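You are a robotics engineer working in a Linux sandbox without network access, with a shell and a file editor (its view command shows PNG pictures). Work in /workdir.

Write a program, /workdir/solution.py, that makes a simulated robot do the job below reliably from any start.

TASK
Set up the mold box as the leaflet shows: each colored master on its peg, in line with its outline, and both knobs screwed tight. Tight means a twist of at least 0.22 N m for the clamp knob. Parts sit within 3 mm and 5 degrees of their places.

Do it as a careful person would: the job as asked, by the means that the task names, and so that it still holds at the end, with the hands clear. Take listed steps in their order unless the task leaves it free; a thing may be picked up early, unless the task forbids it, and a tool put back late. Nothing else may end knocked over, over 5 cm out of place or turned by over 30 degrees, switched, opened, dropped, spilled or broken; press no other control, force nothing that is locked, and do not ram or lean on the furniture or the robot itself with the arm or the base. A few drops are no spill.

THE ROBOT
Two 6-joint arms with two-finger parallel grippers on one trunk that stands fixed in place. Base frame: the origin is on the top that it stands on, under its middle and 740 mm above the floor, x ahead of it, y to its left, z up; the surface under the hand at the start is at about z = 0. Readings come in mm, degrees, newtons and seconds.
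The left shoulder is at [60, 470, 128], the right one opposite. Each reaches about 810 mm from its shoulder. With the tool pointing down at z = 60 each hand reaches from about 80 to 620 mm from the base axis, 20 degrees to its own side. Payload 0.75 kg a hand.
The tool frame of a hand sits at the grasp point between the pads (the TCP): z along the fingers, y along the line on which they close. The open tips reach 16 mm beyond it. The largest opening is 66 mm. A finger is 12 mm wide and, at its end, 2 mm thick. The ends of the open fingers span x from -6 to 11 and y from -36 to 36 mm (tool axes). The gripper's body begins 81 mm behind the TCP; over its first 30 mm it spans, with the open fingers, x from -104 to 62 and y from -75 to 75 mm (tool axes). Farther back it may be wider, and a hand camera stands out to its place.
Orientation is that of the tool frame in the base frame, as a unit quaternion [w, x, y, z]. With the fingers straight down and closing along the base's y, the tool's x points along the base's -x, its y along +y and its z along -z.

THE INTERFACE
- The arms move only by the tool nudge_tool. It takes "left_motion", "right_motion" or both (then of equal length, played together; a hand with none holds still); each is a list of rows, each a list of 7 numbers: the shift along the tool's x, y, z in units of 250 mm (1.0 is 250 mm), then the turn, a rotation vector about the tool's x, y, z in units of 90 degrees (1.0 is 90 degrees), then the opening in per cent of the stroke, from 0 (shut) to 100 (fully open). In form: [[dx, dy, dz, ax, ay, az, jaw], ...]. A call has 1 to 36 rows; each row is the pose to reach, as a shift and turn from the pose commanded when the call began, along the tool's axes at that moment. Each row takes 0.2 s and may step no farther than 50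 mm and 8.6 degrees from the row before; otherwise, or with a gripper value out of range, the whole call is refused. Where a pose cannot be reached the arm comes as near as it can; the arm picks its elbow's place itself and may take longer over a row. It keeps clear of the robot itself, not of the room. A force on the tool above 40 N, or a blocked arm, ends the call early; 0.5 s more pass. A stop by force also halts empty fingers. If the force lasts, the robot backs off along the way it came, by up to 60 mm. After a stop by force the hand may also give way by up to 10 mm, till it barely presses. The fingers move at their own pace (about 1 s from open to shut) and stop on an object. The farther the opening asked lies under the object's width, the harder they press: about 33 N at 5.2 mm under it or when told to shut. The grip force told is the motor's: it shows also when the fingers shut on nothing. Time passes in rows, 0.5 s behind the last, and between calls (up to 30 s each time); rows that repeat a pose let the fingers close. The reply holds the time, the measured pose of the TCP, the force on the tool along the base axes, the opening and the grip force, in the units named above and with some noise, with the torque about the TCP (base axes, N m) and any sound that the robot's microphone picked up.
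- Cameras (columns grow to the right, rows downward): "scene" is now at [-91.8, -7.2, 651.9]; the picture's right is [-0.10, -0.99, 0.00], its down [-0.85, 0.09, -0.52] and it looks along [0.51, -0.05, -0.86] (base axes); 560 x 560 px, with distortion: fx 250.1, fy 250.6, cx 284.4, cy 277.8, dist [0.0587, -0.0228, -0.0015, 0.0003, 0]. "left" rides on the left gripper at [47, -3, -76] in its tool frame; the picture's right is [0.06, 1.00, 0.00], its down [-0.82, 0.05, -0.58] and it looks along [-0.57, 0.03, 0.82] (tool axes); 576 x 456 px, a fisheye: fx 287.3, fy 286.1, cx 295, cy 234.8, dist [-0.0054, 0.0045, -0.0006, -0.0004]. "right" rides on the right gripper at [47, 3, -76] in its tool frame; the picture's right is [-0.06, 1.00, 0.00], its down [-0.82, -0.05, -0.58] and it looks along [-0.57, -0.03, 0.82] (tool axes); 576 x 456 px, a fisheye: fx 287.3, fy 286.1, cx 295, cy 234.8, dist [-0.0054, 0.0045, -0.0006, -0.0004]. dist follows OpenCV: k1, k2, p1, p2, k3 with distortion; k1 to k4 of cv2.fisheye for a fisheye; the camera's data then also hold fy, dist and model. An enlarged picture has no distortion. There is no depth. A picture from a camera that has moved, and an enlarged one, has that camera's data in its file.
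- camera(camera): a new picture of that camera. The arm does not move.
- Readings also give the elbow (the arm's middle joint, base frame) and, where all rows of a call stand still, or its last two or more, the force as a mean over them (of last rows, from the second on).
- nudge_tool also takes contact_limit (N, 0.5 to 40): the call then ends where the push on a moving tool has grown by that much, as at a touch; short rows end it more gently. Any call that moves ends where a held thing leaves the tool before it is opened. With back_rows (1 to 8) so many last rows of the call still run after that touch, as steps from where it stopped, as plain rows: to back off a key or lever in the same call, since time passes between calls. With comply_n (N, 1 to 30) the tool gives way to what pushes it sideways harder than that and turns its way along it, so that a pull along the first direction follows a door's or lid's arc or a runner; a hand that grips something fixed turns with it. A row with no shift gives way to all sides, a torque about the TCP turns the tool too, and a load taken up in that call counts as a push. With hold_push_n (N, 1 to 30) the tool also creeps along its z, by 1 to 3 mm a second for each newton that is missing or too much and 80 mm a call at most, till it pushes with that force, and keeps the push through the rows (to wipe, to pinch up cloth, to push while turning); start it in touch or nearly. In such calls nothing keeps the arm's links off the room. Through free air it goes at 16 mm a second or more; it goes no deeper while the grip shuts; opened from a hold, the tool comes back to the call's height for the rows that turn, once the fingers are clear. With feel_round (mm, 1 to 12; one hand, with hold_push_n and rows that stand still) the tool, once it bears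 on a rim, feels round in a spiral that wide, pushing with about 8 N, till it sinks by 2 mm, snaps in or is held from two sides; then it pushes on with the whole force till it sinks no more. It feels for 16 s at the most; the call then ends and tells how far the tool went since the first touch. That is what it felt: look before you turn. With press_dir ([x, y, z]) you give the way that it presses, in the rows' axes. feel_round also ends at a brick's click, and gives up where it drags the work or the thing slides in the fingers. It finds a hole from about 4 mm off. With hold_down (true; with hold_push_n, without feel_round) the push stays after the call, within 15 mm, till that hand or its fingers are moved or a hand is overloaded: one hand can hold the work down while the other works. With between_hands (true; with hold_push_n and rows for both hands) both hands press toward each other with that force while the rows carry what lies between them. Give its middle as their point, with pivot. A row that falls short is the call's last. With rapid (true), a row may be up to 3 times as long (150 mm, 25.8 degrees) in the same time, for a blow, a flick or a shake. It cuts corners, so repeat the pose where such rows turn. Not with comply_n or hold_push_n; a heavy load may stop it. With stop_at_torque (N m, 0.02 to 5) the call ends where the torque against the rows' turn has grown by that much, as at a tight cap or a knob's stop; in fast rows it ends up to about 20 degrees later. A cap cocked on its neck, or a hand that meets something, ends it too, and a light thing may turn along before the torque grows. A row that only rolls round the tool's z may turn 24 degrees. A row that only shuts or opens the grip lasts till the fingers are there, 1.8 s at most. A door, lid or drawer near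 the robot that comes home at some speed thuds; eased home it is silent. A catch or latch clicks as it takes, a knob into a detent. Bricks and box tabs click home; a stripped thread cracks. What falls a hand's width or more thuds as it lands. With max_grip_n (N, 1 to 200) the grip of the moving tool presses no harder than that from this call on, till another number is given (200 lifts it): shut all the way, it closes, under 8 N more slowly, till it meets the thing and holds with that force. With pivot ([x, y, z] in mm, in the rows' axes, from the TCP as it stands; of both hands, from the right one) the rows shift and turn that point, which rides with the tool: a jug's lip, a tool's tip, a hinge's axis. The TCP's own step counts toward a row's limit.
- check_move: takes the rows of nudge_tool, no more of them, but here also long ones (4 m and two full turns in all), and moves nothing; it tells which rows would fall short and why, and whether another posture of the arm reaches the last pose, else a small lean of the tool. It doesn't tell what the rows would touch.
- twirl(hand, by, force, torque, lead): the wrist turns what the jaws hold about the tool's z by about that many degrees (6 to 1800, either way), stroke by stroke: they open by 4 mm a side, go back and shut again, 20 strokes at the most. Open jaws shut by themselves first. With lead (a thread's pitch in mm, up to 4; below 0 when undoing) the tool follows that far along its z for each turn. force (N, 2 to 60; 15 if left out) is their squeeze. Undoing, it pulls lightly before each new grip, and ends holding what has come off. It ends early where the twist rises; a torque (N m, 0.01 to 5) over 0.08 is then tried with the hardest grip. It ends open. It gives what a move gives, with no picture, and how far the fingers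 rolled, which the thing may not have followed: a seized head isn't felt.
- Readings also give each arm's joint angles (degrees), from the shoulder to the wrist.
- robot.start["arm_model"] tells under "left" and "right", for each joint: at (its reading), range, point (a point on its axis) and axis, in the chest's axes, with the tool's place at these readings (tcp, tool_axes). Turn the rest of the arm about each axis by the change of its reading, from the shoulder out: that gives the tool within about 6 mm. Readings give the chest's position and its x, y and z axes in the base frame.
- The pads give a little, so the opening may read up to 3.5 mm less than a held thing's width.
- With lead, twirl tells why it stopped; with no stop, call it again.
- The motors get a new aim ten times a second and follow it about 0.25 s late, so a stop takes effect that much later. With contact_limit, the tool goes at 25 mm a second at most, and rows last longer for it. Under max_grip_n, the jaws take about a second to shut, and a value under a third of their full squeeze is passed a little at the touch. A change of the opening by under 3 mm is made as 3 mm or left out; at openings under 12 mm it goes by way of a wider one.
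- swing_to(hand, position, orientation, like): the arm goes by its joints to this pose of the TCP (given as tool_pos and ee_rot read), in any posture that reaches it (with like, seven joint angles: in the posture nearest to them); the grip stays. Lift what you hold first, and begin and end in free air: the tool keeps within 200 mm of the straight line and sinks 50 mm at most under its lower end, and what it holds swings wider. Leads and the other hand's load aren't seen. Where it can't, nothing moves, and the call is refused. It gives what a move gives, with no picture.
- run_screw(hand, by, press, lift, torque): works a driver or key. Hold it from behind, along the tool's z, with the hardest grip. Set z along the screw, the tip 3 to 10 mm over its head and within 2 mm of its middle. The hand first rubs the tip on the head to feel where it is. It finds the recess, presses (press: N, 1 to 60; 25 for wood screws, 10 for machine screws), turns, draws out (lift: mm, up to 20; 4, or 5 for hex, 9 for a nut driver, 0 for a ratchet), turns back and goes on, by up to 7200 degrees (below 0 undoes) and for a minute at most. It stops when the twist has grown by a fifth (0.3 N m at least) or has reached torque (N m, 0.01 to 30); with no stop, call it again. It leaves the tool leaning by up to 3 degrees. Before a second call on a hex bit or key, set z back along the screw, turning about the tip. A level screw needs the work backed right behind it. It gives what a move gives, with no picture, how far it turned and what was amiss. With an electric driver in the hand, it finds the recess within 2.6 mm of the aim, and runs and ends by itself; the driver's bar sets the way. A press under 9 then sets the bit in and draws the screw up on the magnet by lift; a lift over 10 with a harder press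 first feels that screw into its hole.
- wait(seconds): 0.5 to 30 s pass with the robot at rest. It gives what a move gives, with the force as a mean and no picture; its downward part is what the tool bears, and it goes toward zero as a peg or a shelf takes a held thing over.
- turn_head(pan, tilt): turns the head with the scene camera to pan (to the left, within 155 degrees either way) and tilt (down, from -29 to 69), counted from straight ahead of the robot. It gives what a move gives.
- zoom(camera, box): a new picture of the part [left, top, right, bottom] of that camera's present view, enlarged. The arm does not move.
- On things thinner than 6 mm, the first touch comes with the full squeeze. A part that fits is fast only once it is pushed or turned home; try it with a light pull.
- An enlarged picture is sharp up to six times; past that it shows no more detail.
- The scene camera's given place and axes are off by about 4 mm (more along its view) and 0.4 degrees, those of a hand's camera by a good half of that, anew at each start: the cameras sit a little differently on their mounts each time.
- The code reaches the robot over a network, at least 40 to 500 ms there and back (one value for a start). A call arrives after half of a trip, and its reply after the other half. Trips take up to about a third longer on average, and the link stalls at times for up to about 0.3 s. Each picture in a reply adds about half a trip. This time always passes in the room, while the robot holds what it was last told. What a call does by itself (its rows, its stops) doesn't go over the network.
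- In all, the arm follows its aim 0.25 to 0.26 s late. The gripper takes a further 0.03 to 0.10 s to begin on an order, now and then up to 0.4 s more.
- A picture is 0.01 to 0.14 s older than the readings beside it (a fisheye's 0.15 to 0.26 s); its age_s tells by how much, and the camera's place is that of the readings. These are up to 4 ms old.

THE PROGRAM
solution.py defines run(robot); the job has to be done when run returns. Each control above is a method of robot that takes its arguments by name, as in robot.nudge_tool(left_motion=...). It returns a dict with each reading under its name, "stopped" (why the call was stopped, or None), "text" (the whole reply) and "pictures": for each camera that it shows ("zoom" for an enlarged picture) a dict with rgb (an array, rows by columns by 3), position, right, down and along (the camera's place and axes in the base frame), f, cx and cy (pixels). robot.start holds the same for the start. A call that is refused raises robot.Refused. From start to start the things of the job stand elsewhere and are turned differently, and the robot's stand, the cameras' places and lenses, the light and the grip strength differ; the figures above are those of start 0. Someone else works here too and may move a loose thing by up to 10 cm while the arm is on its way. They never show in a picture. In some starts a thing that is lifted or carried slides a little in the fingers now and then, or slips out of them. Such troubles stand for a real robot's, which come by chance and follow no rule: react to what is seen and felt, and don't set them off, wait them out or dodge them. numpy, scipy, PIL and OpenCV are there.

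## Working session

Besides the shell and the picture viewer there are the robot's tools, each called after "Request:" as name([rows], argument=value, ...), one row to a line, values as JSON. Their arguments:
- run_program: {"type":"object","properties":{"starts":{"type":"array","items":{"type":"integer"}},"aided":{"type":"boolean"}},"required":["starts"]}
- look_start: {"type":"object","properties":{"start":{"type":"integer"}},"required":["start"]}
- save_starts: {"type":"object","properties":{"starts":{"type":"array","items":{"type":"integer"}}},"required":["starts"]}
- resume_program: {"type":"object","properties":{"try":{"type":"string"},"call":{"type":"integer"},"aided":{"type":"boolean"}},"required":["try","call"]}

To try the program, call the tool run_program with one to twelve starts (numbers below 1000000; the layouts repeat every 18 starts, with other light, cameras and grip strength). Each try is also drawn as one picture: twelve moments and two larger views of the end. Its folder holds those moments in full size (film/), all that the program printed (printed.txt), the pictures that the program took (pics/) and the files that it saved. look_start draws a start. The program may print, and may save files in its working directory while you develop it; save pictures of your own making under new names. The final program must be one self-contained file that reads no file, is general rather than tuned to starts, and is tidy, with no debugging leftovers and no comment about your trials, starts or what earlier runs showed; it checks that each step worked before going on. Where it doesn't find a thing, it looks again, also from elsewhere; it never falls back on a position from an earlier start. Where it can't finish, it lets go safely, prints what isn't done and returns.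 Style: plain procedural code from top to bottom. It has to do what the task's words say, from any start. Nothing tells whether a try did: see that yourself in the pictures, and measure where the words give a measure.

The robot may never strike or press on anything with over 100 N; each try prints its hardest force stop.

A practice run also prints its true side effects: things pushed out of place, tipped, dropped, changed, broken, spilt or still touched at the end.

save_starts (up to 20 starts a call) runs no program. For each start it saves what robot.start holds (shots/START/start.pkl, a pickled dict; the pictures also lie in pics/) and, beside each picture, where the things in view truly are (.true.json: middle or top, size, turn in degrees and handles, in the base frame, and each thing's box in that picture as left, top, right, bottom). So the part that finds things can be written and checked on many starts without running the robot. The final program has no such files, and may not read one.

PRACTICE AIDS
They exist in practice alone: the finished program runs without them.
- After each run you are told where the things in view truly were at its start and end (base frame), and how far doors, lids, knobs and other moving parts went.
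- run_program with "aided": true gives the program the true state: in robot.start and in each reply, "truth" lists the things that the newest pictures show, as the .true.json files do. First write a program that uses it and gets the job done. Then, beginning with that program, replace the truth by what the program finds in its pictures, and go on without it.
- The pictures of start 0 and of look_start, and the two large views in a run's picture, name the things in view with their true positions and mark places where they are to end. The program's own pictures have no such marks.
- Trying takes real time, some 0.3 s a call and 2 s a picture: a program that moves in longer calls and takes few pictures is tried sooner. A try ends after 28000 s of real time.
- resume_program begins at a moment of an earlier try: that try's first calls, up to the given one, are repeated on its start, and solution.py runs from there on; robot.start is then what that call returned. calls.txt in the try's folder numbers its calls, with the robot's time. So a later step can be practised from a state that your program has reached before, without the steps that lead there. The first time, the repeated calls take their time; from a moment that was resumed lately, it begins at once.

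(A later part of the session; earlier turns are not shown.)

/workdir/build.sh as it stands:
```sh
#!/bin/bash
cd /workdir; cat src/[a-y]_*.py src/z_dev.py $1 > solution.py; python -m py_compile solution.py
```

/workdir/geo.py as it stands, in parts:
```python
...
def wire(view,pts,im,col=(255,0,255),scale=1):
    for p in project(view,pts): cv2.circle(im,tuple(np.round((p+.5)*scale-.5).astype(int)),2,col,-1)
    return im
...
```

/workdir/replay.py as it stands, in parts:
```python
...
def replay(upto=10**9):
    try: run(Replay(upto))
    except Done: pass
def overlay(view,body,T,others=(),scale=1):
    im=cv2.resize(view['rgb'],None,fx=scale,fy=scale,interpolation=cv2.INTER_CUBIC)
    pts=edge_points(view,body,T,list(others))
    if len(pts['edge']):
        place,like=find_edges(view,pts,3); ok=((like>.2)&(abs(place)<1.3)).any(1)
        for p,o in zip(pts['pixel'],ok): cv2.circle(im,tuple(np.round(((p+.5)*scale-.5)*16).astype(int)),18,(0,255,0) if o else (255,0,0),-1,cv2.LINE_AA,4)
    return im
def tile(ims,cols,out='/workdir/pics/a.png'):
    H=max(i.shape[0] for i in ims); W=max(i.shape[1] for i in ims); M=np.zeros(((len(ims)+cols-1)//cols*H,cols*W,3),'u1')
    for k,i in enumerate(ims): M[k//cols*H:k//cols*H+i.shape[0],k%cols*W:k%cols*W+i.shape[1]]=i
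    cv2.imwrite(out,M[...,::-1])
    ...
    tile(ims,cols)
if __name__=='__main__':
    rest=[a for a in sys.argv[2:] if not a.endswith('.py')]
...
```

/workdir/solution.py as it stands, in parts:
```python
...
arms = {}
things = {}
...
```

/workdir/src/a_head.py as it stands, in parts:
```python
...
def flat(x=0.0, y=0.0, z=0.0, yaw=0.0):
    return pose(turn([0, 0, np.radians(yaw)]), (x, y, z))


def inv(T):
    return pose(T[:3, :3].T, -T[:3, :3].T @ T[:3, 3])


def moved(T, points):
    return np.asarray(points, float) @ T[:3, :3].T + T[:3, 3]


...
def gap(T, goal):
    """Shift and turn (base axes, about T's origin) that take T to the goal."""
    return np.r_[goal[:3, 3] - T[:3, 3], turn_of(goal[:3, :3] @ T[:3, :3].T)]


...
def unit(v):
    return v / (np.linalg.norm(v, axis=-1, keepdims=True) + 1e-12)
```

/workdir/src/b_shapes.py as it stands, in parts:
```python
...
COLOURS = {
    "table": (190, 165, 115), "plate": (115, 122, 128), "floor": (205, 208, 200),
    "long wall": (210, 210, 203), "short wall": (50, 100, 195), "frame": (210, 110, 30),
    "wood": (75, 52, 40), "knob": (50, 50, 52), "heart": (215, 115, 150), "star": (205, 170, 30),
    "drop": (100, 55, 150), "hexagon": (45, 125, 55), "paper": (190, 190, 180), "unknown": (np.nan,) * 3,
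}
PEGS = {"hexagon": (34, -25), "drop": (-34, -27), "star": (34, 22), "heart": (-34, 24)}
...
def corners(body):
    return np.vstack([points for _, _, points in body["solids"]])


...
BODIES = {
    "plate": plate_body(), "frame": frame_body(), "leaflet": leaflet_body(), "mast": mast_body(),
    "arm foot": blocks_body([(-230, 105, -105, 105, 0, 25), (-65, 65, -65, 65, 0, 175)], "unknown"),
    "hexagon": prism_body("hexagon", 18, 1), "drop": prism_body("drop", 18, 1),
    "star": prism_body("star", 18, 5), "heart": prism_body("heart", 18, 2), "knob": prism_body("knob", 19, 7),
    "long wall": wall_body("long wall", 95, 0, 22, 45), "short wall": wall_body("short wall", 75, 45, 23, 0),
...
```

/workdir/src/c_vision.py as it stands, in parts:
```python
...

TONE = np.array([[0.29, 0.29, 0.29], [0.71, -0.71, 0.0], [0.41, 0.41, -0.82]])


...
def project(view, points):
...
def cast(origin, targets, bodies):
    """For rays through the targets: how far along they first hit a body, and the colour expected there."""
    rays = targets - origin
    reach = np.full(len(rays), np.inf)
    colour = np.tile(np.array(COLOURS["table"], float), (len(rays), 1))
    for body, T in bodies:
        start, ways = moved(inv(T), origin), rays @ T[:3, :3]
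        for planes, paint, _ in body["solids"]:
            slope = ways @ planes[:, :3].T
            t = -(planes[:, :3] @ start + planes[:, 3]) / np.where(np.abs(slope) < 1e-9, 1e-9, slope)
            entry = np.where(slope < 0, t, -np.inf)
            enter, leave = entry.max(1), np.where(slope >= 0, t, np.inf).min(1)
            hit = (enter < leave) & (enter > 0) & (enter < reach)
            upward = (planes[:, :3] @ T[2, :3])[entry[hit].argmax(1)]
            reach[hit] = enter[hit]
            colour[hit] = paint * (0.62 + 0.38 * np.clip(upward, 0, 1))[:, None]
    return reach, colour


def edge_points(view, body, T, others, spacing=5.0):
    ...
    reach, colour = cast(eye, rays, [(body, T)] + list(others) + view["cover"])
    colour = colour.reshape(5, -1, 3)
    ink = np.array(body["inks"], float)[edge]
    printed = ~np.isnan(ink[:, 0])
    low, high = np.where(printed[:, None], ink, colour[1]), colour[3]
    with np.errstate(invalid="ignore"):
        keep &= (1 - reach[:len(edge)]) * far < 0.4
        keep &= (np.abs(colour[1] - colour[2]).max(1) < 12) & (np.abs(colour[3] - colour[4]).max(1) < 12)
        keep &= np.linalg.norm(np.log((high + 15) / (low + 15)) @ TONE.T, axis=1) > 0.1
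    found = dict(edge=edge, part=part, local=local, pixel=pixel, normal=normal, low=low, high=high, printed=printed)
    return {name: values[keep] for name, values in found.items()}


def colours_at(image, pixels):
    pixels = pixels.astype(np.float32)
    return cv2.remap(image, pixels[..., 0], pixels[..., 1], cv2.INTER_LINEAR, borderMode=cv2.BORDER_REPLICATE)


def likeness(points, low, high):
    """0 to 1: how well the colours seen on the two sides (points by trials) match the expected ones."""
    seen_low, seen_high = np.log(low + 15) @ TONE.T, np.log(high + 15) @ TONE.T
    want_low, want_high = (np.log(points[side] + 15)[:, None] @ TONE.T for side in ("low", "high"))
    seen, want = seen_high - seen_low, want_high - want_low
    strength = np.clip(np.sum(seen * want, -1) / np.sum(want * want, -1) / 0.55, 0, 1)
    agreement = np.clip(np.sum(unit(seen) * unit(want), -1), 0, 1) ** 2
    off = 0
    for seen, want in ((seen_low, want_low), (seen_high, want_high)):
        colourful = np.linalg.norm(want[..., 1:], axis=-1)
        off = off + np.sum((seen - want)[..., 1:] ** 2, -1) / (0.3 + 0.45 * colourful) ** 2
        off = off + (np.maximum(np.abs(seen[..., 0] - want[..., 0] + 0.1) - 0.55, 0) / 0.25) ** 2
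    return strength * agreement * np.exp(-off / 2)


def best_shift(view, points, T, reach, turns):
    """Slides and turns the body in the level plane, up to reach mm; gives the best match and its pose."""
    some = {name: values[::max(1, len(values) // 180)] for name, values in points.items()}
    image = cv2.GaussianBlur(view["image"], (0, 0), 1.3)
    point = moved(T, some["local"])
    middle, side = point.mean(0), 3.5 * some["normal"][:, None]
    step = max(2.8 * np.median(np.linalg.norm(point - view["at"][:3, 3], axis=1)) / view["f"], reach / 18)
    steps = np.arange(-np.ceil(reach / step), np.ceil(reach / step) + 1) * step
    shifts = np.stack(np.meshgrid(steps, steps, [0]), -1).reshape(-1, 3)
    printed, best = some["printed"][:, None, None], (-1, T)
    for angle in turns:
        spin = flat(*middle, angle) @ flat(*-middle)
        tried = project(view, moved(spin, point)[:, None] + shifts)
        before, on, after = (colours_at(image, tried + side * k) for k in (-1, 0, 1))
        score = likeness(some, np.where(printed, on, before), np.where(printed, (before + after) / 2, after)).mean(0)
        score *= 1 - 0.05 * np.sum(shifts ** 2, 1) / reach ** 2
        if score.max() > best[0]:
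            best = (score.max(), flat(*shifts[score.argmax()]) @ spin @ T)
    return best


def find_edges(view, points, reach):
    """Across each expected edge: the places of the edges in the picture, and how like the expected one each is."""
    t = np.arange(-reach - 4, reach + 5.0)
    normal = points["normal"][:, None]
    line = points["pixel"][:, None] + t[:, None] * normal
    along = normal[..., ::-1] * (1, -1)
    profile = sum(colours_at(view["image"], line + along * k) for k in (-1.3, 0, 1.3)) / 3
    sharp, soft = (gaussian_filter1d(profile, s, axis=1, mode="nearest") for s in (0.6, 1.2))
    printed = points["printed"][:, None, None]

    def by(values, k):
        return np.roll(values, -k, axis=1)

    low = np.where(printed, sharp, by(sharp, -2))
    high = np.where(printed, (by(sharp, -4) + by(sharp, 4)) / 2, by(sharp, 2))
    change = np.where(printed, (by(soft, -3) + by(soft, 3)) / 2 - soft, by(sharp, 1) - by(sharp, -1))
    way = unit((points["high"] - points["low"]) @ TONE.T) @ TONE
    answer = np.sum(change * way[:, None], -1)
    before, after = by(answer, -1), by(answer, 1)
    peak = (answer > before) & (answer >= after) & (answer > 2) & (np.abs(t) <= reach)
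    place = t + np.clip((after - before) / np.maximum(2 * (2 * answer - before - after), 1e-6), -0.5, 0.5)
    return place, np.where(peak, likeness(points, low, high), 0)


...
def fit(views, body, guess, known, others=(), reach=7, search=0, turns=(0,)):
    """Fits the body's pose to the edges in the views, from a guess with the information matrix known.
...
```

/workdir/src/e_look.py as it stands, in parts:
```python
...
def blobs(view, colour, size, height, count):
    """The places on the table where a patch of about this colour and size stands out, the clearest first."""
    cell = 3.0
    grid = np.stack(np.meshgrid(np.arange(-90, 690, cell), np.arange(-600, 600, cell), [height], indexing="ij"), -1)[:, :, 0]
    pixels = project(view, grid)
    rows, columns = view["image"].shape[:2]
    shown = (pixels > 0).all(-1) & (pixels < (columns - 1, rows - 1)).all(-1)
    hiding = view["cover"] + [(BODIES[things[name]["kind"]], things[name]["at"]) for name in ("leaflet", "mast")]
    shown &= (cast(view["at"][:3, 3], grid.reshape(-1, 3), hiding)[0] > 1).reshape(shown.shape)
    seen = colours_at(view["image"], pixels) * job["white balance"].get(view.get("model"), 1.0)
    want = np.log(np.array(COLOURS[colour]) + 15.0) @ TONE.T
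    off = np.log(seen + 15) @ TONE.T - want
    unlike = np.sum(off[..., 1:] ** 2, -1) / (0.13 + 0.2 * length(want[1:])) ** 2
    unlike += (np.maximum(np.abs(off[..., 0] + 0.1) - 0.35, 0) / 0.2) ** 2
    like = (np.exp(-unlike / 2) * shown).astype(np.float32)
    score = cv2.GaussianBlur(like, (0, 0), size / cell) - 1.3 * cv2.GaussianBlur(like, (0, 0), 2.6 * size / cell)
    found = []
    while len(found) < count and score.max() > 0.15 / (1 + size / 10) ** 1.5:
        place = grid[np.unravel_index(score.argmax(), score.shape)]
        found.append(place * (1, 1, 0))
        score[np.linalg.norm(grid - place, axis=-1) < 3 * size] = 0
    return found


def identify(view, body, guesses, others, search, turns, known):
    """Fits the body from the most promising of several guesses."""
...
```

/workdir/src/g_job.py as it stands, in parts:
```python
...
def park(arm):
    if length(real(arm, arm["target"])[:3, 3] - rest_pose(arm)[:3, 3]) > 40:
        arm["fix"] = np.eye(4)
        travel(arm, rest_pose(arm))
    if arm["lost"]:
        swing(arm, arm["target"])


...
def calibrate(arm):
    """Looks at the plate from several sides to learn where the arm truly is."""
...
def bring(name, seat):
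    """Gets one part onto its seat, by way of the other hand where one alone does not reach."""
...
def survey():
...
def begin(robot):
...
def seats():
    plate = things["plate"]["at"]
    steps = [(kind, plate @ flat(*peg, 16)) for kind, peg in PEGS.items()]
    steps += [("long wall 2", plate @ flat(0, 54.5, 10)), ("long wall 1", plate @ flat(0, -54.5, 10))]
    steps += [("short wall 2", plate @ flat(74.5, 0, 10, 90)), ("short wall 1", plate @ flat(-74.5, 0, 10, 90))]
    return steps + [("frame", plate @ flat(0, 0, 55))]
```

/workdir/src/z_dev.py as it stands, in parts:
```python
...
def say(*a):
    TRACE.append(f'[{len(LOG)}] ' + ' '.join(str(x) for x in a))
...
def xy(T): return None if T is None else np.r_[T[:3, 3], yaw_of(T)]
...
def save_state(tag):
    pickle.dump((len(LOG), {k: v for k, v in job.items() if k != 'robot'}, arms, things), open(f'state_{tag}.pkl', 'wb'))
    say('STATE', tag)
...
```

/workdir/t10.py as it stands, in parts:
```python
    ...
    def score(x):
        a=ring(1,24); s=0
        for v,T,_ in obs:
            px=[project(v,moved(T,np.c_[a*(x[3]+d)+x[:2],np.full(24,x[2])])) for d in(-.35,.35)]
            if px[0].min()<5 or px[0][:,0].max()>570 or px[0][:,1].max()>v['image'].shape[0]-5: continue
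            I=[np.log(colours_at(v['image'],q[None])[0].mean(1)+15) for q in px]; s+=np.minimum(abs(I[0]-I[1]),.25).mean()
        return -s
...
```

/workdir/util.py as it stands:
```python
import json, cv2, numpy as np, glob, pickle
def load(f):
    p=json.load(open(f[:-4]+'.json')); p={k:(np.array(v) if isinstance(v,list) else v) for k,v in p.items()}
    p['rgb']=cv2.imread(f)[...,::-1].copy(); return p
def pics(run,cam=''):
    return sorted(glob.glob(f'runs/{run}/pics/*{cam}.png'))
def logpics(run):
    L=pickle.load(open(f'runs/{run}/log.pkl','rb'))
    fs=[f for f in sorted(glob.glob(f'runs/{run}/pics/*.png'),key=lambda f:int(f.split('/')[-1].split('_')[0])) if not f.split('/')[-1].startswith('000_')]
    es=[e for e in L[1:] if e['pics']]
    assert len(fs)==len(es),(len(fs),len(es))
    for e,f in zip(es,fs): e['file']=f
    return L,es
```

View /workdir/pics/a.png

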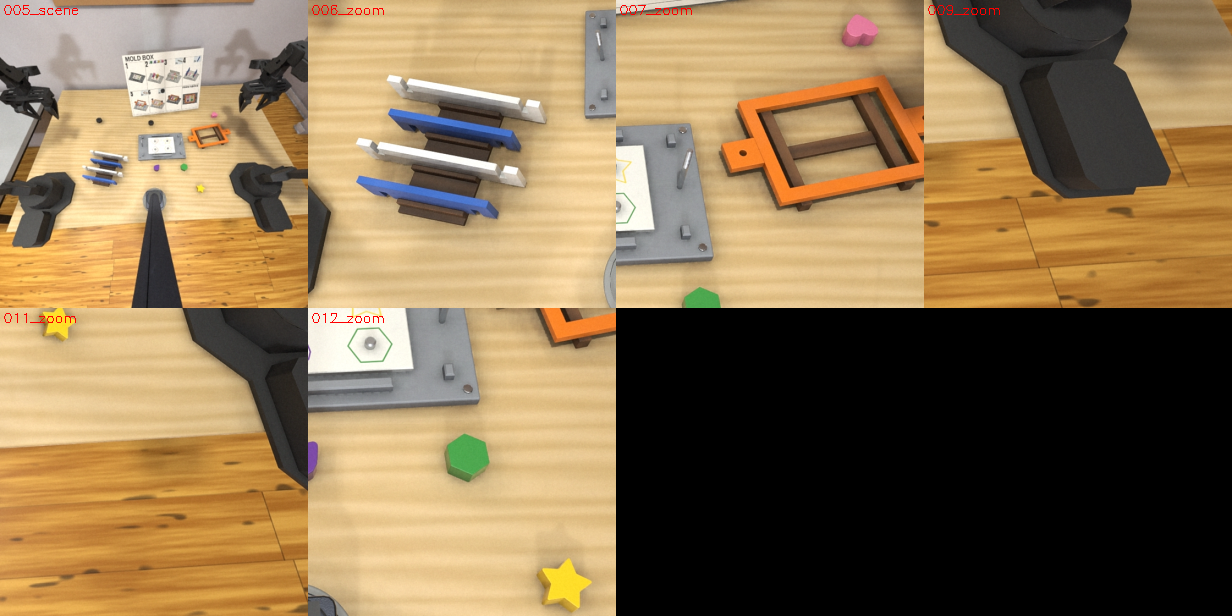

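```bash
cd /workdir && python - <<'E'
s=open('src/e_look.py').read()
s=s.replace("np.arange(-90, 690, cell)","np.arange(-60, 690, cell)")
s=s.replace('''        place = grid[np.unravel_index(score.argmax(), score.shape)]
        found.append(place * (1, 1, 0))
        score[np.linalg.norm(grid - place, axis=-1) < 3 * size] = 0
''','''        place = grid[np.unravel_index(score.argmax(), score.shape)]
        score[np.linalg.norm(grid - place, axis=-1) < 3 * size] = 0
        for _ in range(4):
            near = np.linalg.norm(grid - place, axis=-1) < 2.4 * size
            place = np.average(grid[near], axis=0, weights=like[near] ** 2 + 1e-9)
        found.append(place * (1, 1, 0))
''')
open('src/e_look.py','w').write(s)
E
cat > main2.py <<'E'
def dev_main(robot):
    begin(robot)
    survey()
    for n,t in things.items(): say(n, xy(t['at']))
    print([n for n,t in things.items() if t['at'] is None])
    for h in ('left','right'): print(calibrate(arms[h]),end=' ')
    save_state('cal')
    for name,seat in seats()[:4]:
        print(name,bring(name,seat),end=' ')
    for a in arms.values(): park(a)
    save_state('masters')
E
./build.sh main2.py
```

```text
(no output)
```

Request:
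run_program(starts=[3])

```text
start 3: the program ran to its end; ended at 312 s after 109 calls; force stops 0; side effects: mb heart is still touched; picture: runs/010_start3/film.png
truly, at the start (base frame, mm): heart master middle [488.0, -389.0, 9.0], turned 92.0 degrees; star master middle [43.0, -212.0, 9.0], turned 35.0 degrees; drop master middle [159.0, -20.0, 9.0], turned -134.0 degrees; hexagon master middle [153.0, -155.0, 9.0], turned -119.0 degrees; long wall middle [145.0, 236.0, 29.0], turned -104.0 degrees; short wall middle [104.0, 246.0, 29.0], turned -104.0 degrees; long wall middle [227.0, 215.0, 29.0], turned -104.0 degrees; short wall middle [186.0, 226.0, 29.0], turned -104.0 degrees; clamp frame middle [333.0, -321.0, 18.0], turned -80.0 degrees; clamp knob middle [479.0, 308.0, 10.0], turned -64.0 degrees; clamp knob middle [446.0, 0.0, 10.0], turned 17.0 degrees; frame rest middle [333.0, -321.0, 7.0], turned -80.0 degrees; wall rack middle [166.0, 231.0, 9.0], turned -104.0 degrees; leaflet middle [627.0, -88.0, 133.0], turned -84.0 degrees
truly, at the end (base frame, mm): heart master middle [283.0, -398.0, 230.0], turned -180.0 degrees; star master middle [305.0, -83.0, 27.0], turned 54.0 degrees; drop master middle [261.0, -16.0, 27.0], turned -95.0 degrees; hexagon master middle [275.0, -53.0, 34.0], turned -34.0 degrees; long wall middle [145.0, 236.0, 29.0], turned -104.0 degrees; short wall middle [104.0, 246.0, 29.0], turned -104.0 degrees; long wall middle [227.0, 215.0, 29.0], turned -104.0 degrees; short wall middle [186.0, 226.0, 29.0], turned -104.0 degrees; clamp frame middle [333.0, -321.0, 18.0], turned -80.0 degrees; clamp knob middle [479.0, 308.0, 10.0], turned -64.0 degrees; clamp knob middle [446.0, 0.0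, 10.0], turned 17.0 degrees; frame rest middle [333.0, -321.0, 7.0], turned -80.0 degrees; wall rack middle [166.0, 231.0, 9.0], turned -104.0 degrees
[]
True True hexagon False drop False star True heart False
```

```bash
cd /workdir; cut -c1-170 runs/010_start3/trace.txt
```

```text
[3] identify ('0.86', 69, array([299.6, -48. ,   0. , -89.7])) 
[4] identify ('1.00', 811, array([294.7, -48.7,   4.4, -89.7])) 
[4]   fit#6 find_plate 1.00 811 [ 0. -0. -0.  0. -0.  0.]
[5] identify ('1.00', 35, array([540.7, -94.6,  -0. , -83.5])) 
[6] identify ('0.84', 487, array([ 176.1,  231.2,   -0.7, -103.9])) (8.5s)
[7] identify ('0.60', 346, array([ 346.4, -320. ,   13.4,   99.8])) (4.8s)
[7] find_part ('frame', True) (5.2s)
[8] identify ('0.62', 42, array([ 165.8, -155. ,   -1.3,    2. ])) 
[8] find_part ('hexagon', True) 
[9] identify ('0.73', 41, array([ 168.6,  -17.6,   -1.4, -133.8])) 
[9] find_part ('drop', True) 
[10] identify ('0.85', 79, array([  56.8, -214. ,   -1.4,   35.8])) 
[10] find_part ('star', True) 
[11] identify ('0.94', 50, array([ 501.2, -387.2,   -1.4,   92.3])) 
[11] find_part ('heart', True) 
[12] identify ('0.54', 25, array([488.2, 309.5,  -0.9,  40. ])) 
[12] find_part ('knob 1', True) 
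[13] identify ('0.47', 7, array([42.4, 21.2, -0.1, 19.3])) 
[14] identify ('0.44', 7, array([ 42.8, -21.4,  -0.1,   4.8])) 
[15] identify ('0.57', 25, array([456.7,   1.7,  -0.9,  16.5])) 
[15] find_part ('knob 2', True) 
[15] mast [0. 0. 0. 0.]
[15] left foot [ 60. 470.   0.   0.]
[15] right foot [  60. -470.    0.    0.]
[15] plate [297.4 -49.1   0.  -89.7]
[15] leaflet [540.7 -94.6  -0.  -83.5]
[15] rack [ 176.1  231.2   -0.7 -103.9]
[15] short wall 1 [ 114.9  246.3    5.5 -103.9]
[15] long wall 1 [ 155.7  236.2    5.4 -103.9]
[15] short wall 2 [ 196.5  226.1    5.3 -103.9]
[15] long wall 2 [ 237.3  216.     5.2 -103.9]
[15] frame [ 346.4 -320.    13.4   99.8]
[15] hexagon [ 165.8 -155.    -1.3    2. ]
[15] drop [ 168.6  -17.6   -1.4 -133.8]
[15] star [  56.8 -214.    -1.4   35.8]
[15] heart [ 501.2 -387.2   -1.4   92.3]
[15] knob 1 [488.2 309.5  -0.9  40. ]
[15] knob 2 [456.7   1.7  -0.9  16.5]
[15] rest [ 346.4 -320.    -0.6   99.8]
[16] travel (True, 'left', array([297.4,   0.9, 150. ]), array([-2.3,  1.4, -8.8])) 
[17]   fit#44 sight_plate 0.87 347 [-6.4  3.3 -1.   2.1 -0.3 -0.4]
[17]   fit#45 sight_plate 0.87 347 [-0. -0.  0.  0.  0.  0.]
[18] travel (True, 'left', array([267.4,  20.9, 140. ]), array([-3.3,  2. ,  2.3])) 
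[19]   fit#46 sight_plate 0.86 291 [-5.6  1.6 -0.1  0.  -0.3 -0.2]
[19]   fit#47 sight_plate 0.86 291 [-0.   0.   0.  -0.  -0.1  0. ]
[20] travel (True, 'left', array([307.4,  -9.1, 130. ]), array([ 1.5,  3.6, -8.2])) 
[21]   fit#48 sight_plate 0.89 350 [-0.4  2.   0.1 -0.3 -0.5  0. ]
[21]   fit#49 sight_plate 0.89 350 [-0.   0.   0.  -0.  -0.1  0. ]
[22] travel (True, 'left', array([247.4, -29.1, 170. ]), array([1.1, 2.4, 5.2])) 
[23]   fit#50 sight_plate 0.85 295 [-0.3 -1.1  0.4  0.1  0.1 -0.1]
[23]   fit#51 sight_plate 0.85 295 [-0.   0.   0.   0.   0.1 -0. ]
[24] travel (True, 'left', array([317.4,  10.9, 130. ]), array([-1.4,  1.7, -7.1])) 
[25]   fit#52 sight_plate 0.88 313 [ 1.   0.3  0.  -0.1  0.2 -0. ]
[25]   fit#53 sight_plate 0.88 312 [ 0.  0.  0. -0.  0. -0.]
[26] travel (True, 'left', array([277.4,   0.9, 130. ]), array([-2.9,  1.1,  3.6])) 
[27]   fit#54 sight_plate 0.95 357 [ 0.3  0.2  0.2 -0.1  0.  -0. ]
[27]   fit#55 sight_plate 0.95 357 [-0.  0.  0. -0.  0. -0.]
[27] calibrate (True, array([-1.1,  0.2, -0.1,  1.5, -1.3, -0.7,  2.7,  0.1, -0.6,  2.4, -3.2, -2.7, -0.3,  0.1, -0. ])) (3.7s)
[28] travel (True, 'left', array([300., 400., 240.]), array([-2.2,  2.1, -1.6])) 
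[29] travel (True, 'right', array([297.4, -99.1, 150. ]), array([-1.7, -0.8, -7.1])) 
[30]   fit#56 sight_plate 0.83 333 [-11.2   0.5  -0.8  -0.3   0.6  -4.4]
[30]   fit#57 sight_plate 0.82 330 [-0.   0.  -0.   0.  -0.1 -0. ]
[31] travel (True, 'right', array([ 267.4, -119.1,  140. ]), array([-1.9, -2.1, -1.1])) 
[32]   fit#58 sight_plate 0.74 250 [ 0.2  1.6  1.2  0.3 -0.5 -0.1]
[32]   fit#59 sight_plate 0.75 252 [-0.   0.   0.   0.  -0.1 -0. ]
[33] travel (True, 'right', array([307.4, -89.1, 130. ]), array([ 1.9, -3.4, -7.8])) 
[34]   fit#60 sight_plate 0.88 347 [-0.4 -0.7 -0.7 -0.1 -0.3  0.1]
[34]   fit#61 sight_plate 0.88 347 [-0.  -0.  -0.  -0.  -0.1  0. ]
[35] travel (True, 'right', array([247.4, -69.1, 170. ]), array([ 0.6, -3.7,  2.2])) 
[36]   fit#62 sight_plate 0.82 282 [ 1.7  2.   0.3  0.3 -0.2 -0.1]
[36]   fit#63 sight_plate 0.82 282 [ 0.   0.  -0.   0.  -0.1 -0. ]
[37] travel (True, 'right', array([ 317.4, -109.1,  130. ]), array([-2.5, -0.6, -6.2])) 
[38]   fit#64 sight_plate 0.86 305 [-1.  -1.5  0.  -0.1  0.3 -0.1]
[38]   fit#65 sight_plate 0.86 305 [-0. -0.  0. -0.  0. -0.]
[39] travel (True, 'right', array([277.4, -99.1, 130. ]), array([-4.2, -1.1,  2.8])) 
[40]   fit#66 sight_plate 0.91 330 [-0.2 -0.1  0.2  0.   0.  -0.1]
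[40]   fit#67 sight_plate 0.91 330 [-0.  0.  0.  0.  0. -0.]
[40] calibrate (True, array([ 0.1,  0.3, -0.5, -0.3,  0.2, -4.2, 13.2, -1.9,  0.1,  0.4, -0.6, -0.4, -0.2,  0.2,  0.1])) (4.2s)
[40] STATE cal
[41] travel (True, 'right', array([ 167.2, -152.3,   63.2]), array([-4.4, -5.6, -4.1])) 
[42]   fit#68 sight_thing 0.40 23 [-0.6  0.7 -0.1  0.   0.  -0. ]
[43] settle (True, array([-0.2, -0. ,  0.3, -0.1,  0.2, -0. ]), array([ 0.3, -0.1,  0.4, -0.8, -0.9,  0.7])) 
[46] pick ('hexagon', True, ('right', 0.6, 'lean', 0, 'toolyaw', 90, 18, array([272.6, -83.2,  16. ,  90.3])), 31.2) 
[47] travel (True, 'right', array([272.5, -79.9,  61.5]), array([ 1.6, -2.8, -6.9])) 
[48]   fit#69 sight_plate 0.95 353 [-0.  -0.4 -0.2  0.2  0.  -0. ]
[48]   fit#70 sight_load 0.52 29 [-0.2 -0.3 -0.5  0.  -0.  -0. ]
[52] settle (True, array([-0. ,  0.5, -0. ,  0.3,  0.2,  0. ]), array([ 0.5,  1.1, -0.1, -2. , -0.7, -0.4])) 
[53]   fit#71 sight_plate 0.93 281 [-0.1 -0.2  0.1  0.2  0.   0. ]
[53]   fit#72 sight_load 0.36 22 [-0.  0.  0. -0.  0. -0.]
[57] settle (True, array([-0.2, -0.7, -0.9, -0.2,  0.2,  0.1]), array([ 0.4,  1. ,  0.7, -0.7, -2. , -0.5])) 
[58]   push 11 [ 0.9 -0.6  5.6 -0.2  0.1 -0.2] F [0.5 1.4 0.8] w 31.2
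[59]   push 10 [ 1.  -0.9 -0.2 -0.1  0.  -0.4] F [-0.3 -3.5  6.7] w 31.2
[59] press_home ('-0.2', array([ 1. , -0.9, -0.2, -0.1,  0. , -0.4])) 
[61] put ('', True) 
[62]   fit#73 sight_plate 0.95 363 [-0.  -0.  -0.   0.1 -0.1 -0.1]
[62]   fit#74 sits_right 0.64 43 [-1.  -1.7  4.9 -0.7  1.4  0.1]
[62] sits_right ('hexagon', False, array([-0. , -2.5,  4.7, -0.8,  1.5, -0.3])) 
[63] travel (True, 'right', array([275.6, -84. ,  85.1]), array([3.1, 0.3, 0.9])) 
[64]   fit#75 sight_thing 0.62 36 [-2.2  1.2  0.2  0.1  0.2 -0. ]
[65] settle (True, array([ 0.1,  0. , -0.6,  0.1, -0.1, -0. ]), array([ 0.4,  1. ,  0.1, -0.7, -0.8, -0.6])) 
[68] pick ('hexagon', True, ('right', 0.7, 'lean', 0, 'toolyaw', 90, 18, array([272.6, -83.2,  16. ,  90.3])), 31.3) 
[69] travel (True, 'right', array([272.5, -81. ,  61.7]), array([-3.8, -0.5, -1.2])) 
[70]   fit#76 sight_plate 0.92 325 [ 0.1 -0.1  0.   0.1 -0.  -0. ]
[70]   fit#77 sight_load 0.38 18 [0.2 6.2 0.6 0.3 0.1 0. ]
[70] put ('', False) 
[70] bring ('hexagon', False) (2.2s)
[71] travel (True, 'right', array([172.8, -17.5,  63.1]), array([-1.5,  1.9, -2.5])) 
[72]   fit#78 sight_thing 0.41 21 [ 0.   0.5 -1.4  0.1 -0.  -0.2]
[73] settle (True, array([-0.3, -0.1, -0.1,  0. ,  0. ,  0.1]), array([ 0.4,  1.2, -0.3, -1. , -0.7, -0. ])) 
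[76] pick ('drop', True, ('right', 0.6, 'lean', 0, 'toolyaw', 90, 18, array([270.2, -15.2,  16. , -89.7])), 35.4) 
[77] travel (True, 'right', array([273.1, -10.6,  63.9]), array([ 0.5, -3.5, -8.9])) 
[78]   fit#79 sight_plate 0.92 350 [ 0.2 -0.5 -0.5 -0.1 -0.   0. ]
[78]   fit#80 sight_load 0.51 30 [-0.2 -0.  -0.3 -0.1 -0.1  1.2]
[80] settle (True, array([ 0.2, -0. ,  1.2,  0.1, -0.1,  0.1]), array([-0.1,  1.6,  0.6, -0.6, -0.6,  0.3])) 
[81]   fit#81 sight_plate 0.92 350 [ 0.1 -0.5 -0.  -0.  -0.  -0. ]
[81]   fit#82 sight_load 0.30 18 [-0.1  0.   0.1 -0.1 -0.   0.1]
[81] put ('', False) 
[81] bring ('drop', False) 
[82] travel (True, 'right', array([  60.8, -212.2,   63.1]), array([-0. , -3.3, -4.1])) 
[83]   fit#83 sight_thing 0.60 39 [-0.8  1.5 -0.1 -0.1 -0.1 -0.2]
[84] settle (True, array([ 0.8, -1.1, -1.6, -0.3, -0. , -0. ]), array([ 0.6,  0.5, -0.1, -0.5, -0.3,  0.7])) 
[87] pick ('star', True, ('right', 0.5, 'lean', 0, 'toolyaw', 90, 18, array([319.6, -83. ,  16. , -89.7])), 34.4) 
[88] travel (True, 'right', array([322.8, -80.3,  60.4]), array([-0. , -1.3, -5.6])) 
[89]   fit#84 sight_plate 0.90 323 [-0.  -0.1 -0.1  0.1  0.  -0. ]
[89]   fit#85 sight_load 0.55 39 [-0.2 -0.1 -0.7  0.   0.1  0.7]
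[91] settle (True, array([-0.3, -0.4, -0.5,  0. ,  0.1, -0.2]), array([ 0.1,  0.7, -1. , -1. ,  0.1,  0.2])) 
[92]   fit#86 sight_plate 0.85 254 [ 0.  -0.3  0.2  0.1  0.  -0. ]
[92]   fit#87 sight_load 0.43 32 [ 0.   0.2 -0.2 -0.1  0.   0.1]
[93] settle (True, array([-0.3,  0.1, -0.6, -0.1, -0.1,  0.1]), array([-0.5,  0.6, -1.2, -0. ,  0.6, -0.3])) 
[94]   push 11 [ 0.7 -0.5  5.4 -0.3 -0.1 -0.2] F [-1.  -2.1  0.7] w 34.4
[95]   push 10 [ 1.  -0.3 -0.7  0.2 -0.3  0. ] F [-2.7 -3.3  5.2] w 34.4
[95] press_home ('-0.7', array([ 1. , -0.3, -0.7,  0.2, -0.3,  0. ])) 
[97] put ('', True) 
[98]   fit#88 sight_plate 0.88 255 [ 0.  -0.2  0.1  0.  -0.1  0. ]
[98]   fit#89 sits_right 0.42 30 [-0.7  1.   0.2 -0.2  0.  -0. ]
[98] sits_right ('star', np.True_, array([ 0.3,  0.7, -0.5,  0.1, -0.3, -0. ])) 
[98] bring ('star', True) 
[100] travel (True, 'right', array([ 503.2, -390.1,   63.1]), array([-0. , -1.3, -4.1])) 
[101]   fit#90 sight_thing 0.70 40 [-0.8 -1.9 -0.7  0.  -0.1  0.1]
[102] settle (True, array([-0.8, -0.7, -0. ,  0.1,  0.2, -0.1]), array([ 0.2,  0.7, -1.5, -0.8, -0.3,  0.1])) 
[105] pick ('heart', True, ('right', 0.8, 'lean', 0, 'toolyaw', 90, 18, array([321.2, -14.9,  16. , -89.7])), 33.0) 
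[107] travel (True, 'right', array([319.3, -11.9,  62.4]), array([-2.1, -1. , -5.3])) 
[108]   fit#91 sight_plate 0.69 236 [ 0.2 -0.5 -0.  -0.1 -0.  -0. ]
[108]   fit#92 sight_load 0.19 11 [-0.1 -0.8 -0.1  0.1  0.   0.6]
[108] put ('', False) 
[108] bring ('heart', False) 
[109] travel (True, 'right', array([ 300., -400.,  240.]), array([-1.5, -1.6, -1.6])) 
[109] STATE masters
```

```bash
cd /workdir && time python replay.py 010_start3 "replay(); show([68,70,72,74,78,80,82,85,87,89,90,92],4,150,2)"
```

```text
[]
True True hexagon False drop False star True heart False 
real	0m31.932s
user	0m29.352s
sys	0m1.575s
```

View /workdir/pics/a.png

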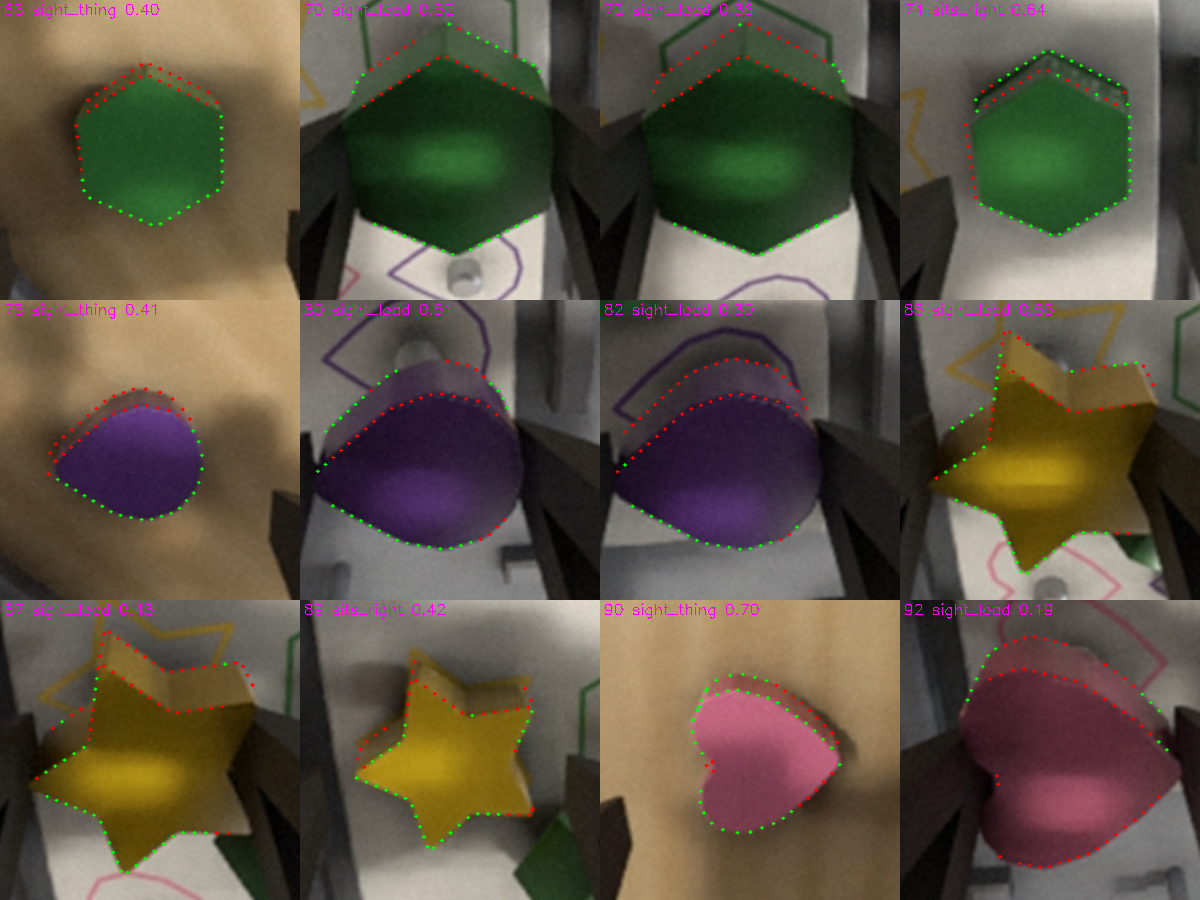

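```bash
cd /workdir && cat > grab.py <<'E'
import sys
sys.argv=sys.argv[:2]
exec(open('/workdir/replay.py').read().split("if __name__")[0])
CASES=[]; _f=_fit
def _fit(views,body,guess,known,others=(),**k):
    r=_f(views,body,guess,known,others,**k)
    CASES.append(dict(id=len(FITS),caller=sys._getframe(2).f_code.co_name,views=[{a:b for a,b in v.items() if a!='image'} for v in views],body=body,guess=guess,known=known,others=list(others),k=k,old=r))
    return r
replay(); pickle.dump(CASES,open('/tmp/cases_%s.pkl'%sys.argv[1],'wb'))
E
python grab.py 010_start3
python - <<'E'
s=open('src/c_vision.py').read()
s=s.replace('''TONE = np.array([[0.29, 0.29, 0.29], [0.71, -0.71, 0.0], [0.41, 0.41, -0.82]])
''','''def tone(rgb):
    """Brightness and two hue values on a log scale, so that a shadow changes only the first."""
    return np.log(rgb + 6.0) @ np.array([[0.33, 0.33, 0.33], [0.71, -0.71, 0.0], [0.41, 0.41, -0.82]]).T
''')
s=s.replace('''            upward = (planes[:, :3] @ T[2, :3])[entry[hit].argmax(1)]
            reach[hit] = enter[hit]
            colour[hit] = paint * (0.62 + 0.38 * np.clip(upward, 0, 1))[:, None]
''','''            face = planes[entry[hit].argmax(1), :3]
            light = 0.62 + 0.38 * np.clip(face @ T[2, :3], 0, 1)[:, None]
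            gloss = 0.7 * (1 + np.sum(face * unit(ways[hit]), 1))[:, None] ** 3
            reach[hit], colour[hit] = enter[hit], paint * light * (1 - gloss) + gloss * np.array([135, 128, 112])
''')
s=s.replace('''        keep &= np.linalg.norm(np.log((high + 15) / (low + 15)) @ TONE.T, axis=1) > 0.1
''','''        keep &= np.linalg.norm((tone(high) - tone(low)) * (0.8, 1, 1), axis=1) > 0.12
''')
i=s.index('    seen_low, seen_high ='); j=s.index('def best_shift')
s=s[:i]+'''    seen_low, seen_high = tone(low), tone(high)
    want_low, want_high = tone(points["low"])[:, None], tone(points["high"])[:, None]
    seen, want = seen_high - seen_low, want_high - want_low
    weights = np.ones(want.shape)
    weights[..., 0] = 0.8 / (1 + np.sum(want[..., 1:] ** 2, -1) / 0.3 ** 2)
    seen, want = seen * weights, want * weights
    strength = np.clip(np.sum(seen * want, -1) / np.sum(want * want, -1) / 0.4, 0, 1)
    agreement = np.clip(np.sum(unit(seen) * unit(want), -1), 0, 1) ** 2
    off = 0
    for seen, want in ((seen_low, want_low), (seen_high, want_high)):
        colourful = np.linalg.norm(want[..., 1:], axis=-1)
        off = off + np.sum((seen - want)[..., 1:] ** 2, -1) / (0.3 + 0.4 * colourful) ** 2
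        off = off + (np.maximum(np.abs(seen[..., 0] - want[..., 0] + 0.3) - 0.8, 0) / 0.3) ** 2
    return strength * agreement * np.exp(-off / 2)


'''+s[j:]
s=s.replace('''    change = np.where(printed, (by(soft, -3) + by(soft, 3)) / 2 - soft, by(sharp, 1) - by(sharp, -1))
    way = unit((points["high"] - points["low"]) @ TONE.T) @ TONE
    answer = np.sum(change * way[:, None], -1)
''','''    line = np.sum(((by(soft, -3) + by(soft, 3)) / 2 - soft) * unit(points["high"] - points["low"])[:, None], -1)
    answer = np.where(printed[..., 0], line, np.linalg.norm(by(sharp, 1) - by(sharp, -1), axis=-1))
''')
s=s.replace('''    line = points["pixel"][:, None] + t[:, None] * normal
''','''    across = points["pixel"][:, None] + t[:, None] * normal
''').replace('''colours_at(view["image"], line + along * k)''','''colours_at(view["image"], across + along * k)''')
open('src/c_vision.py','w').write(s)
s=open('src/e_look.py').read()
s=s.replace('''    want = np.log(np.array(COLOURS[colour]) + 15.0) @ TONE.T
    off = np.log(seen + 15) @ TONE.T - want
''','''    want = tone(np.array(COLOURS[colour]))
    off = tone(seen) - want
''').replace("np.abs(off[..., 0] + 0.1) - 0.35, 0) / 0.2)","np.abs(off[..., 0] + 0.1) - 0.45, 0) / 0.25)")
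open('src/e_look.py','w').write(s)
E
cat > refit.py <<'E'
from geo import *
import sys
DEG=np.array([1,1,1,57.3,57.3,57.3]); np.set_printoptions(precision=1)
C=pickle.load(open('/tmp/cases_%s.pkl'%sys.argv[1],'rb')); sel=sys.argv[2]; ids=eval(sys.argv[3]) if len(sys.argv)>3 else []; ims=[]
crop=int(sys.argv[4]) if len(sys.argv)>4 else 150; sc=float(sys.argv[5]) if len(sys.argv)>5 else 2
for c in C:
    if eval(sel,dict(c)):
        V=[dict(v,image=v['rgb'].astype(np.float32)) for v in c['views']]
        r=fit(V,c['body'],c['guess'],c['known'],c['others'],**c['k'])
        print(c['id'],c['caller'],'%.2f>%.2f'%(c['old']['share'],r['share']),r['number'],gap(c['guess'],r['at'])*DEG)
        if c['id'] in ids:
            for v in V:
                im=overlay(v,[(c['body'],r['at'])],c['others'],sc)
                if crop: p=np.clip(project(v,moved(r['at'],corners(c['body']).mean(0)))*sc,crop,np.array(im.shape[1::-1])-crop).astype(int); im=im[p[1]-crop:p[1]+crop,p[0]-crop:p[0]+crop].copy()
                cv2.putText(im,'%d %.2f'%(c['id'],r['share']),(3,14),0,.5,(255,0,255),1); ims.append(im)
if ims: tile(ims,4 if crop else 2,'pics/a.png')
E
python refit.py 010_start3 "id>=66 or id in(6,)" "[68,70,72,74,78,80,82,85,87,89,90,92]"
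```

```text
[]
True True hexagon False drop False star True heart False 6 find_plate 1.00>1.00 804 [ 0.  0.  0.  0. -0.  0.]
66 sight_plate 0.91>0.90 327 [-0.2 -0.1  0.2  0.1 -0.  -0.1]
67 sight_plate 0.91>0.90 326 [-0.   0.   0.   0.1 -0.1  0. ]
68 sight_thing 0.40>0.75 43 [-0.5  0.8 -0.4 -0.   0.1 -0. ]
69 sight_plate 0.95>0.95 349 [-0.  -0.4 -0.2  0.2 -0.  -0. ]
70 sight_load 0.52>0.89 50 [-0.2 -0.3 -0.5  0.1  0.  -0. ]
71 sight_plate 0.93>0.94 280 [-0.1 -0.2  0.1  0.2  0.   0. ]
72 sight_load 0.36>0.92 56 [ 0.   0.1 -0.  -0.   0.1  0.1]
73 sight_plate 0.95>0.94 356 [-0.  -0.   0.   0.1 -0.1 -0.1]
74 sits_right 0.64>0.97 65 [-1.  -1.6  3.6 -4.6  0.4  0. ]
75 sight_thing 0.62>0.92 54 [-1.8  1.6 -1.6 -0.7  1.7  0.2]
76 sight_plate 0.92>0.91 322 [ 0.1 -0.1  0.   0.1 -0.  -0. ]
77 sight_load 0.38>0.65 37 [-0.3 -0.1 -1.8 -1.8 -0.  -0. ]
78 sight_thing 0.41>0.74 37 [ 0.1  0.7 -1.7  0.   0.   0.4]
79 sight_plate 0.92>0.93 354 [ 0.2 -0.5 -0.5 -0.1 -0.   0. ]
80 sight_load 0.51>0.75 44 [-0.1 -0.1 -0.   0.4 -0.1  0.8]
81 sight_plate 0.92>0.92 349 [ 0.1 -0.5  0.  -0.  -0.1 -0. ]
82 sight_load 0.30>0.62 39 [ 0.1 -0.3  0.6  0.5 -0.  -0.6]
83 sight_thing 0.60>0.71 46 [-0.7  1.8 -0.6  0.3 -0.2 -0.2]
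84 sight_plate 0.90>0.93 328 [-0.  -0.1 -0.1  0.1  0.1 -0. ]
85 sight_load 0.55>0.86 64 [-0.2 -0.1 -0.7  0.1  0.1  0.8]
86 sight_plate 0.85>0.90 270 [ 0.1 -0.3  0.2  0.1  0.  -0. ]
87 sight_load 0.43>0.80 63 [ 0.   0.1 -0.  -0.2  0.1  0.1]
88 sight_plate 0.88>0.94 271 [ 0.  -0.2  0.1  0.1 -0.   0. ]
89 sits_right 0.42>0.62 48 [-0.7  0.9  0.3 -0.5  0.3 -0. ]
90 sight_thing 0.70>0.74 42 [-0.9 -1.8 -0.8  0.1 -0.   0.9]
91 sight_plate 0.69>0.72 247 [ 0.2 -0.5 -0.  -0.1 -0.   0. ]
92 sight_load 0.19>0.58 35 [-0.2 -0.9  0.4 -0.1 -0.1  0.1]
```

View /workdir/pics/a.png

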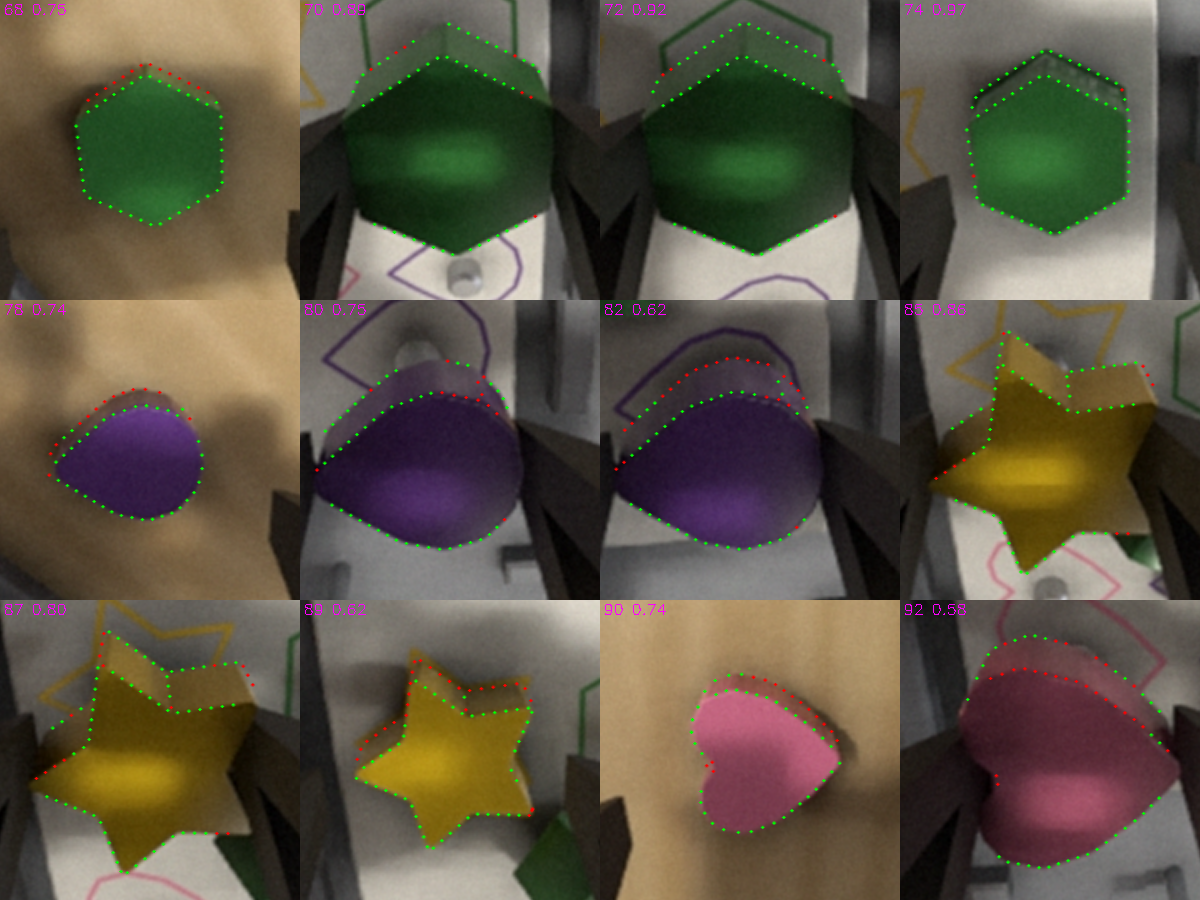

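```bash
cd /workdir && cat > t20.py <<'E'
from geo import *
C={c['id']:c for c in pickle.load(open('/tmp/cases_010_start3.pkl','rb'))}
ims=[]
plate=flat(297.4,-49.1,0,-89.7)
for k,kind in((74,'hexagon'),(75,'hexagon'),(89,'star')):
    c=C[k]; v=c['views'][0]; T=plate@flat(*PEGS[kind],16); s=5
    im=cv2.resize(np.clip(v['rgb']*1.5,0,255).astype('u1'),None,fx=s,fy=s,interpolation=cv2.INTER_CUBIC)
    wire(v,moved(T,corners(BODIES[kind])),im,scale=s)
    p=(project(v,moved(T,(0,0,9)))*s).astype(int); im=np.pad(im,((200,200),(200,200),(0,0))); ims.append(im[p[1]:p[1]+400,p[0]:p[0]+400])
    print(inv(T)@v['at'][:,3])
tile(ims,3,'pics/a.png')
E
python t20.py; sed -n 57,63p runs/010_start3/calls.txt | cut -c1-150
```

```text
[ 44.72  -4.75 130.01   1.  ]
[ 20.65 -41.02 145.15   1.  ]
[ 46.64  -1.85 125.55   1.  ]
57 162.5 s nudge_tool
58 165.5 s nudge_tool
59 168.4 s nudge_tool
60 170.1 s nudge_tool
61 173.0 s nudge_tool
62 173.4 s camera
63 177.3 s nudge_tool
```

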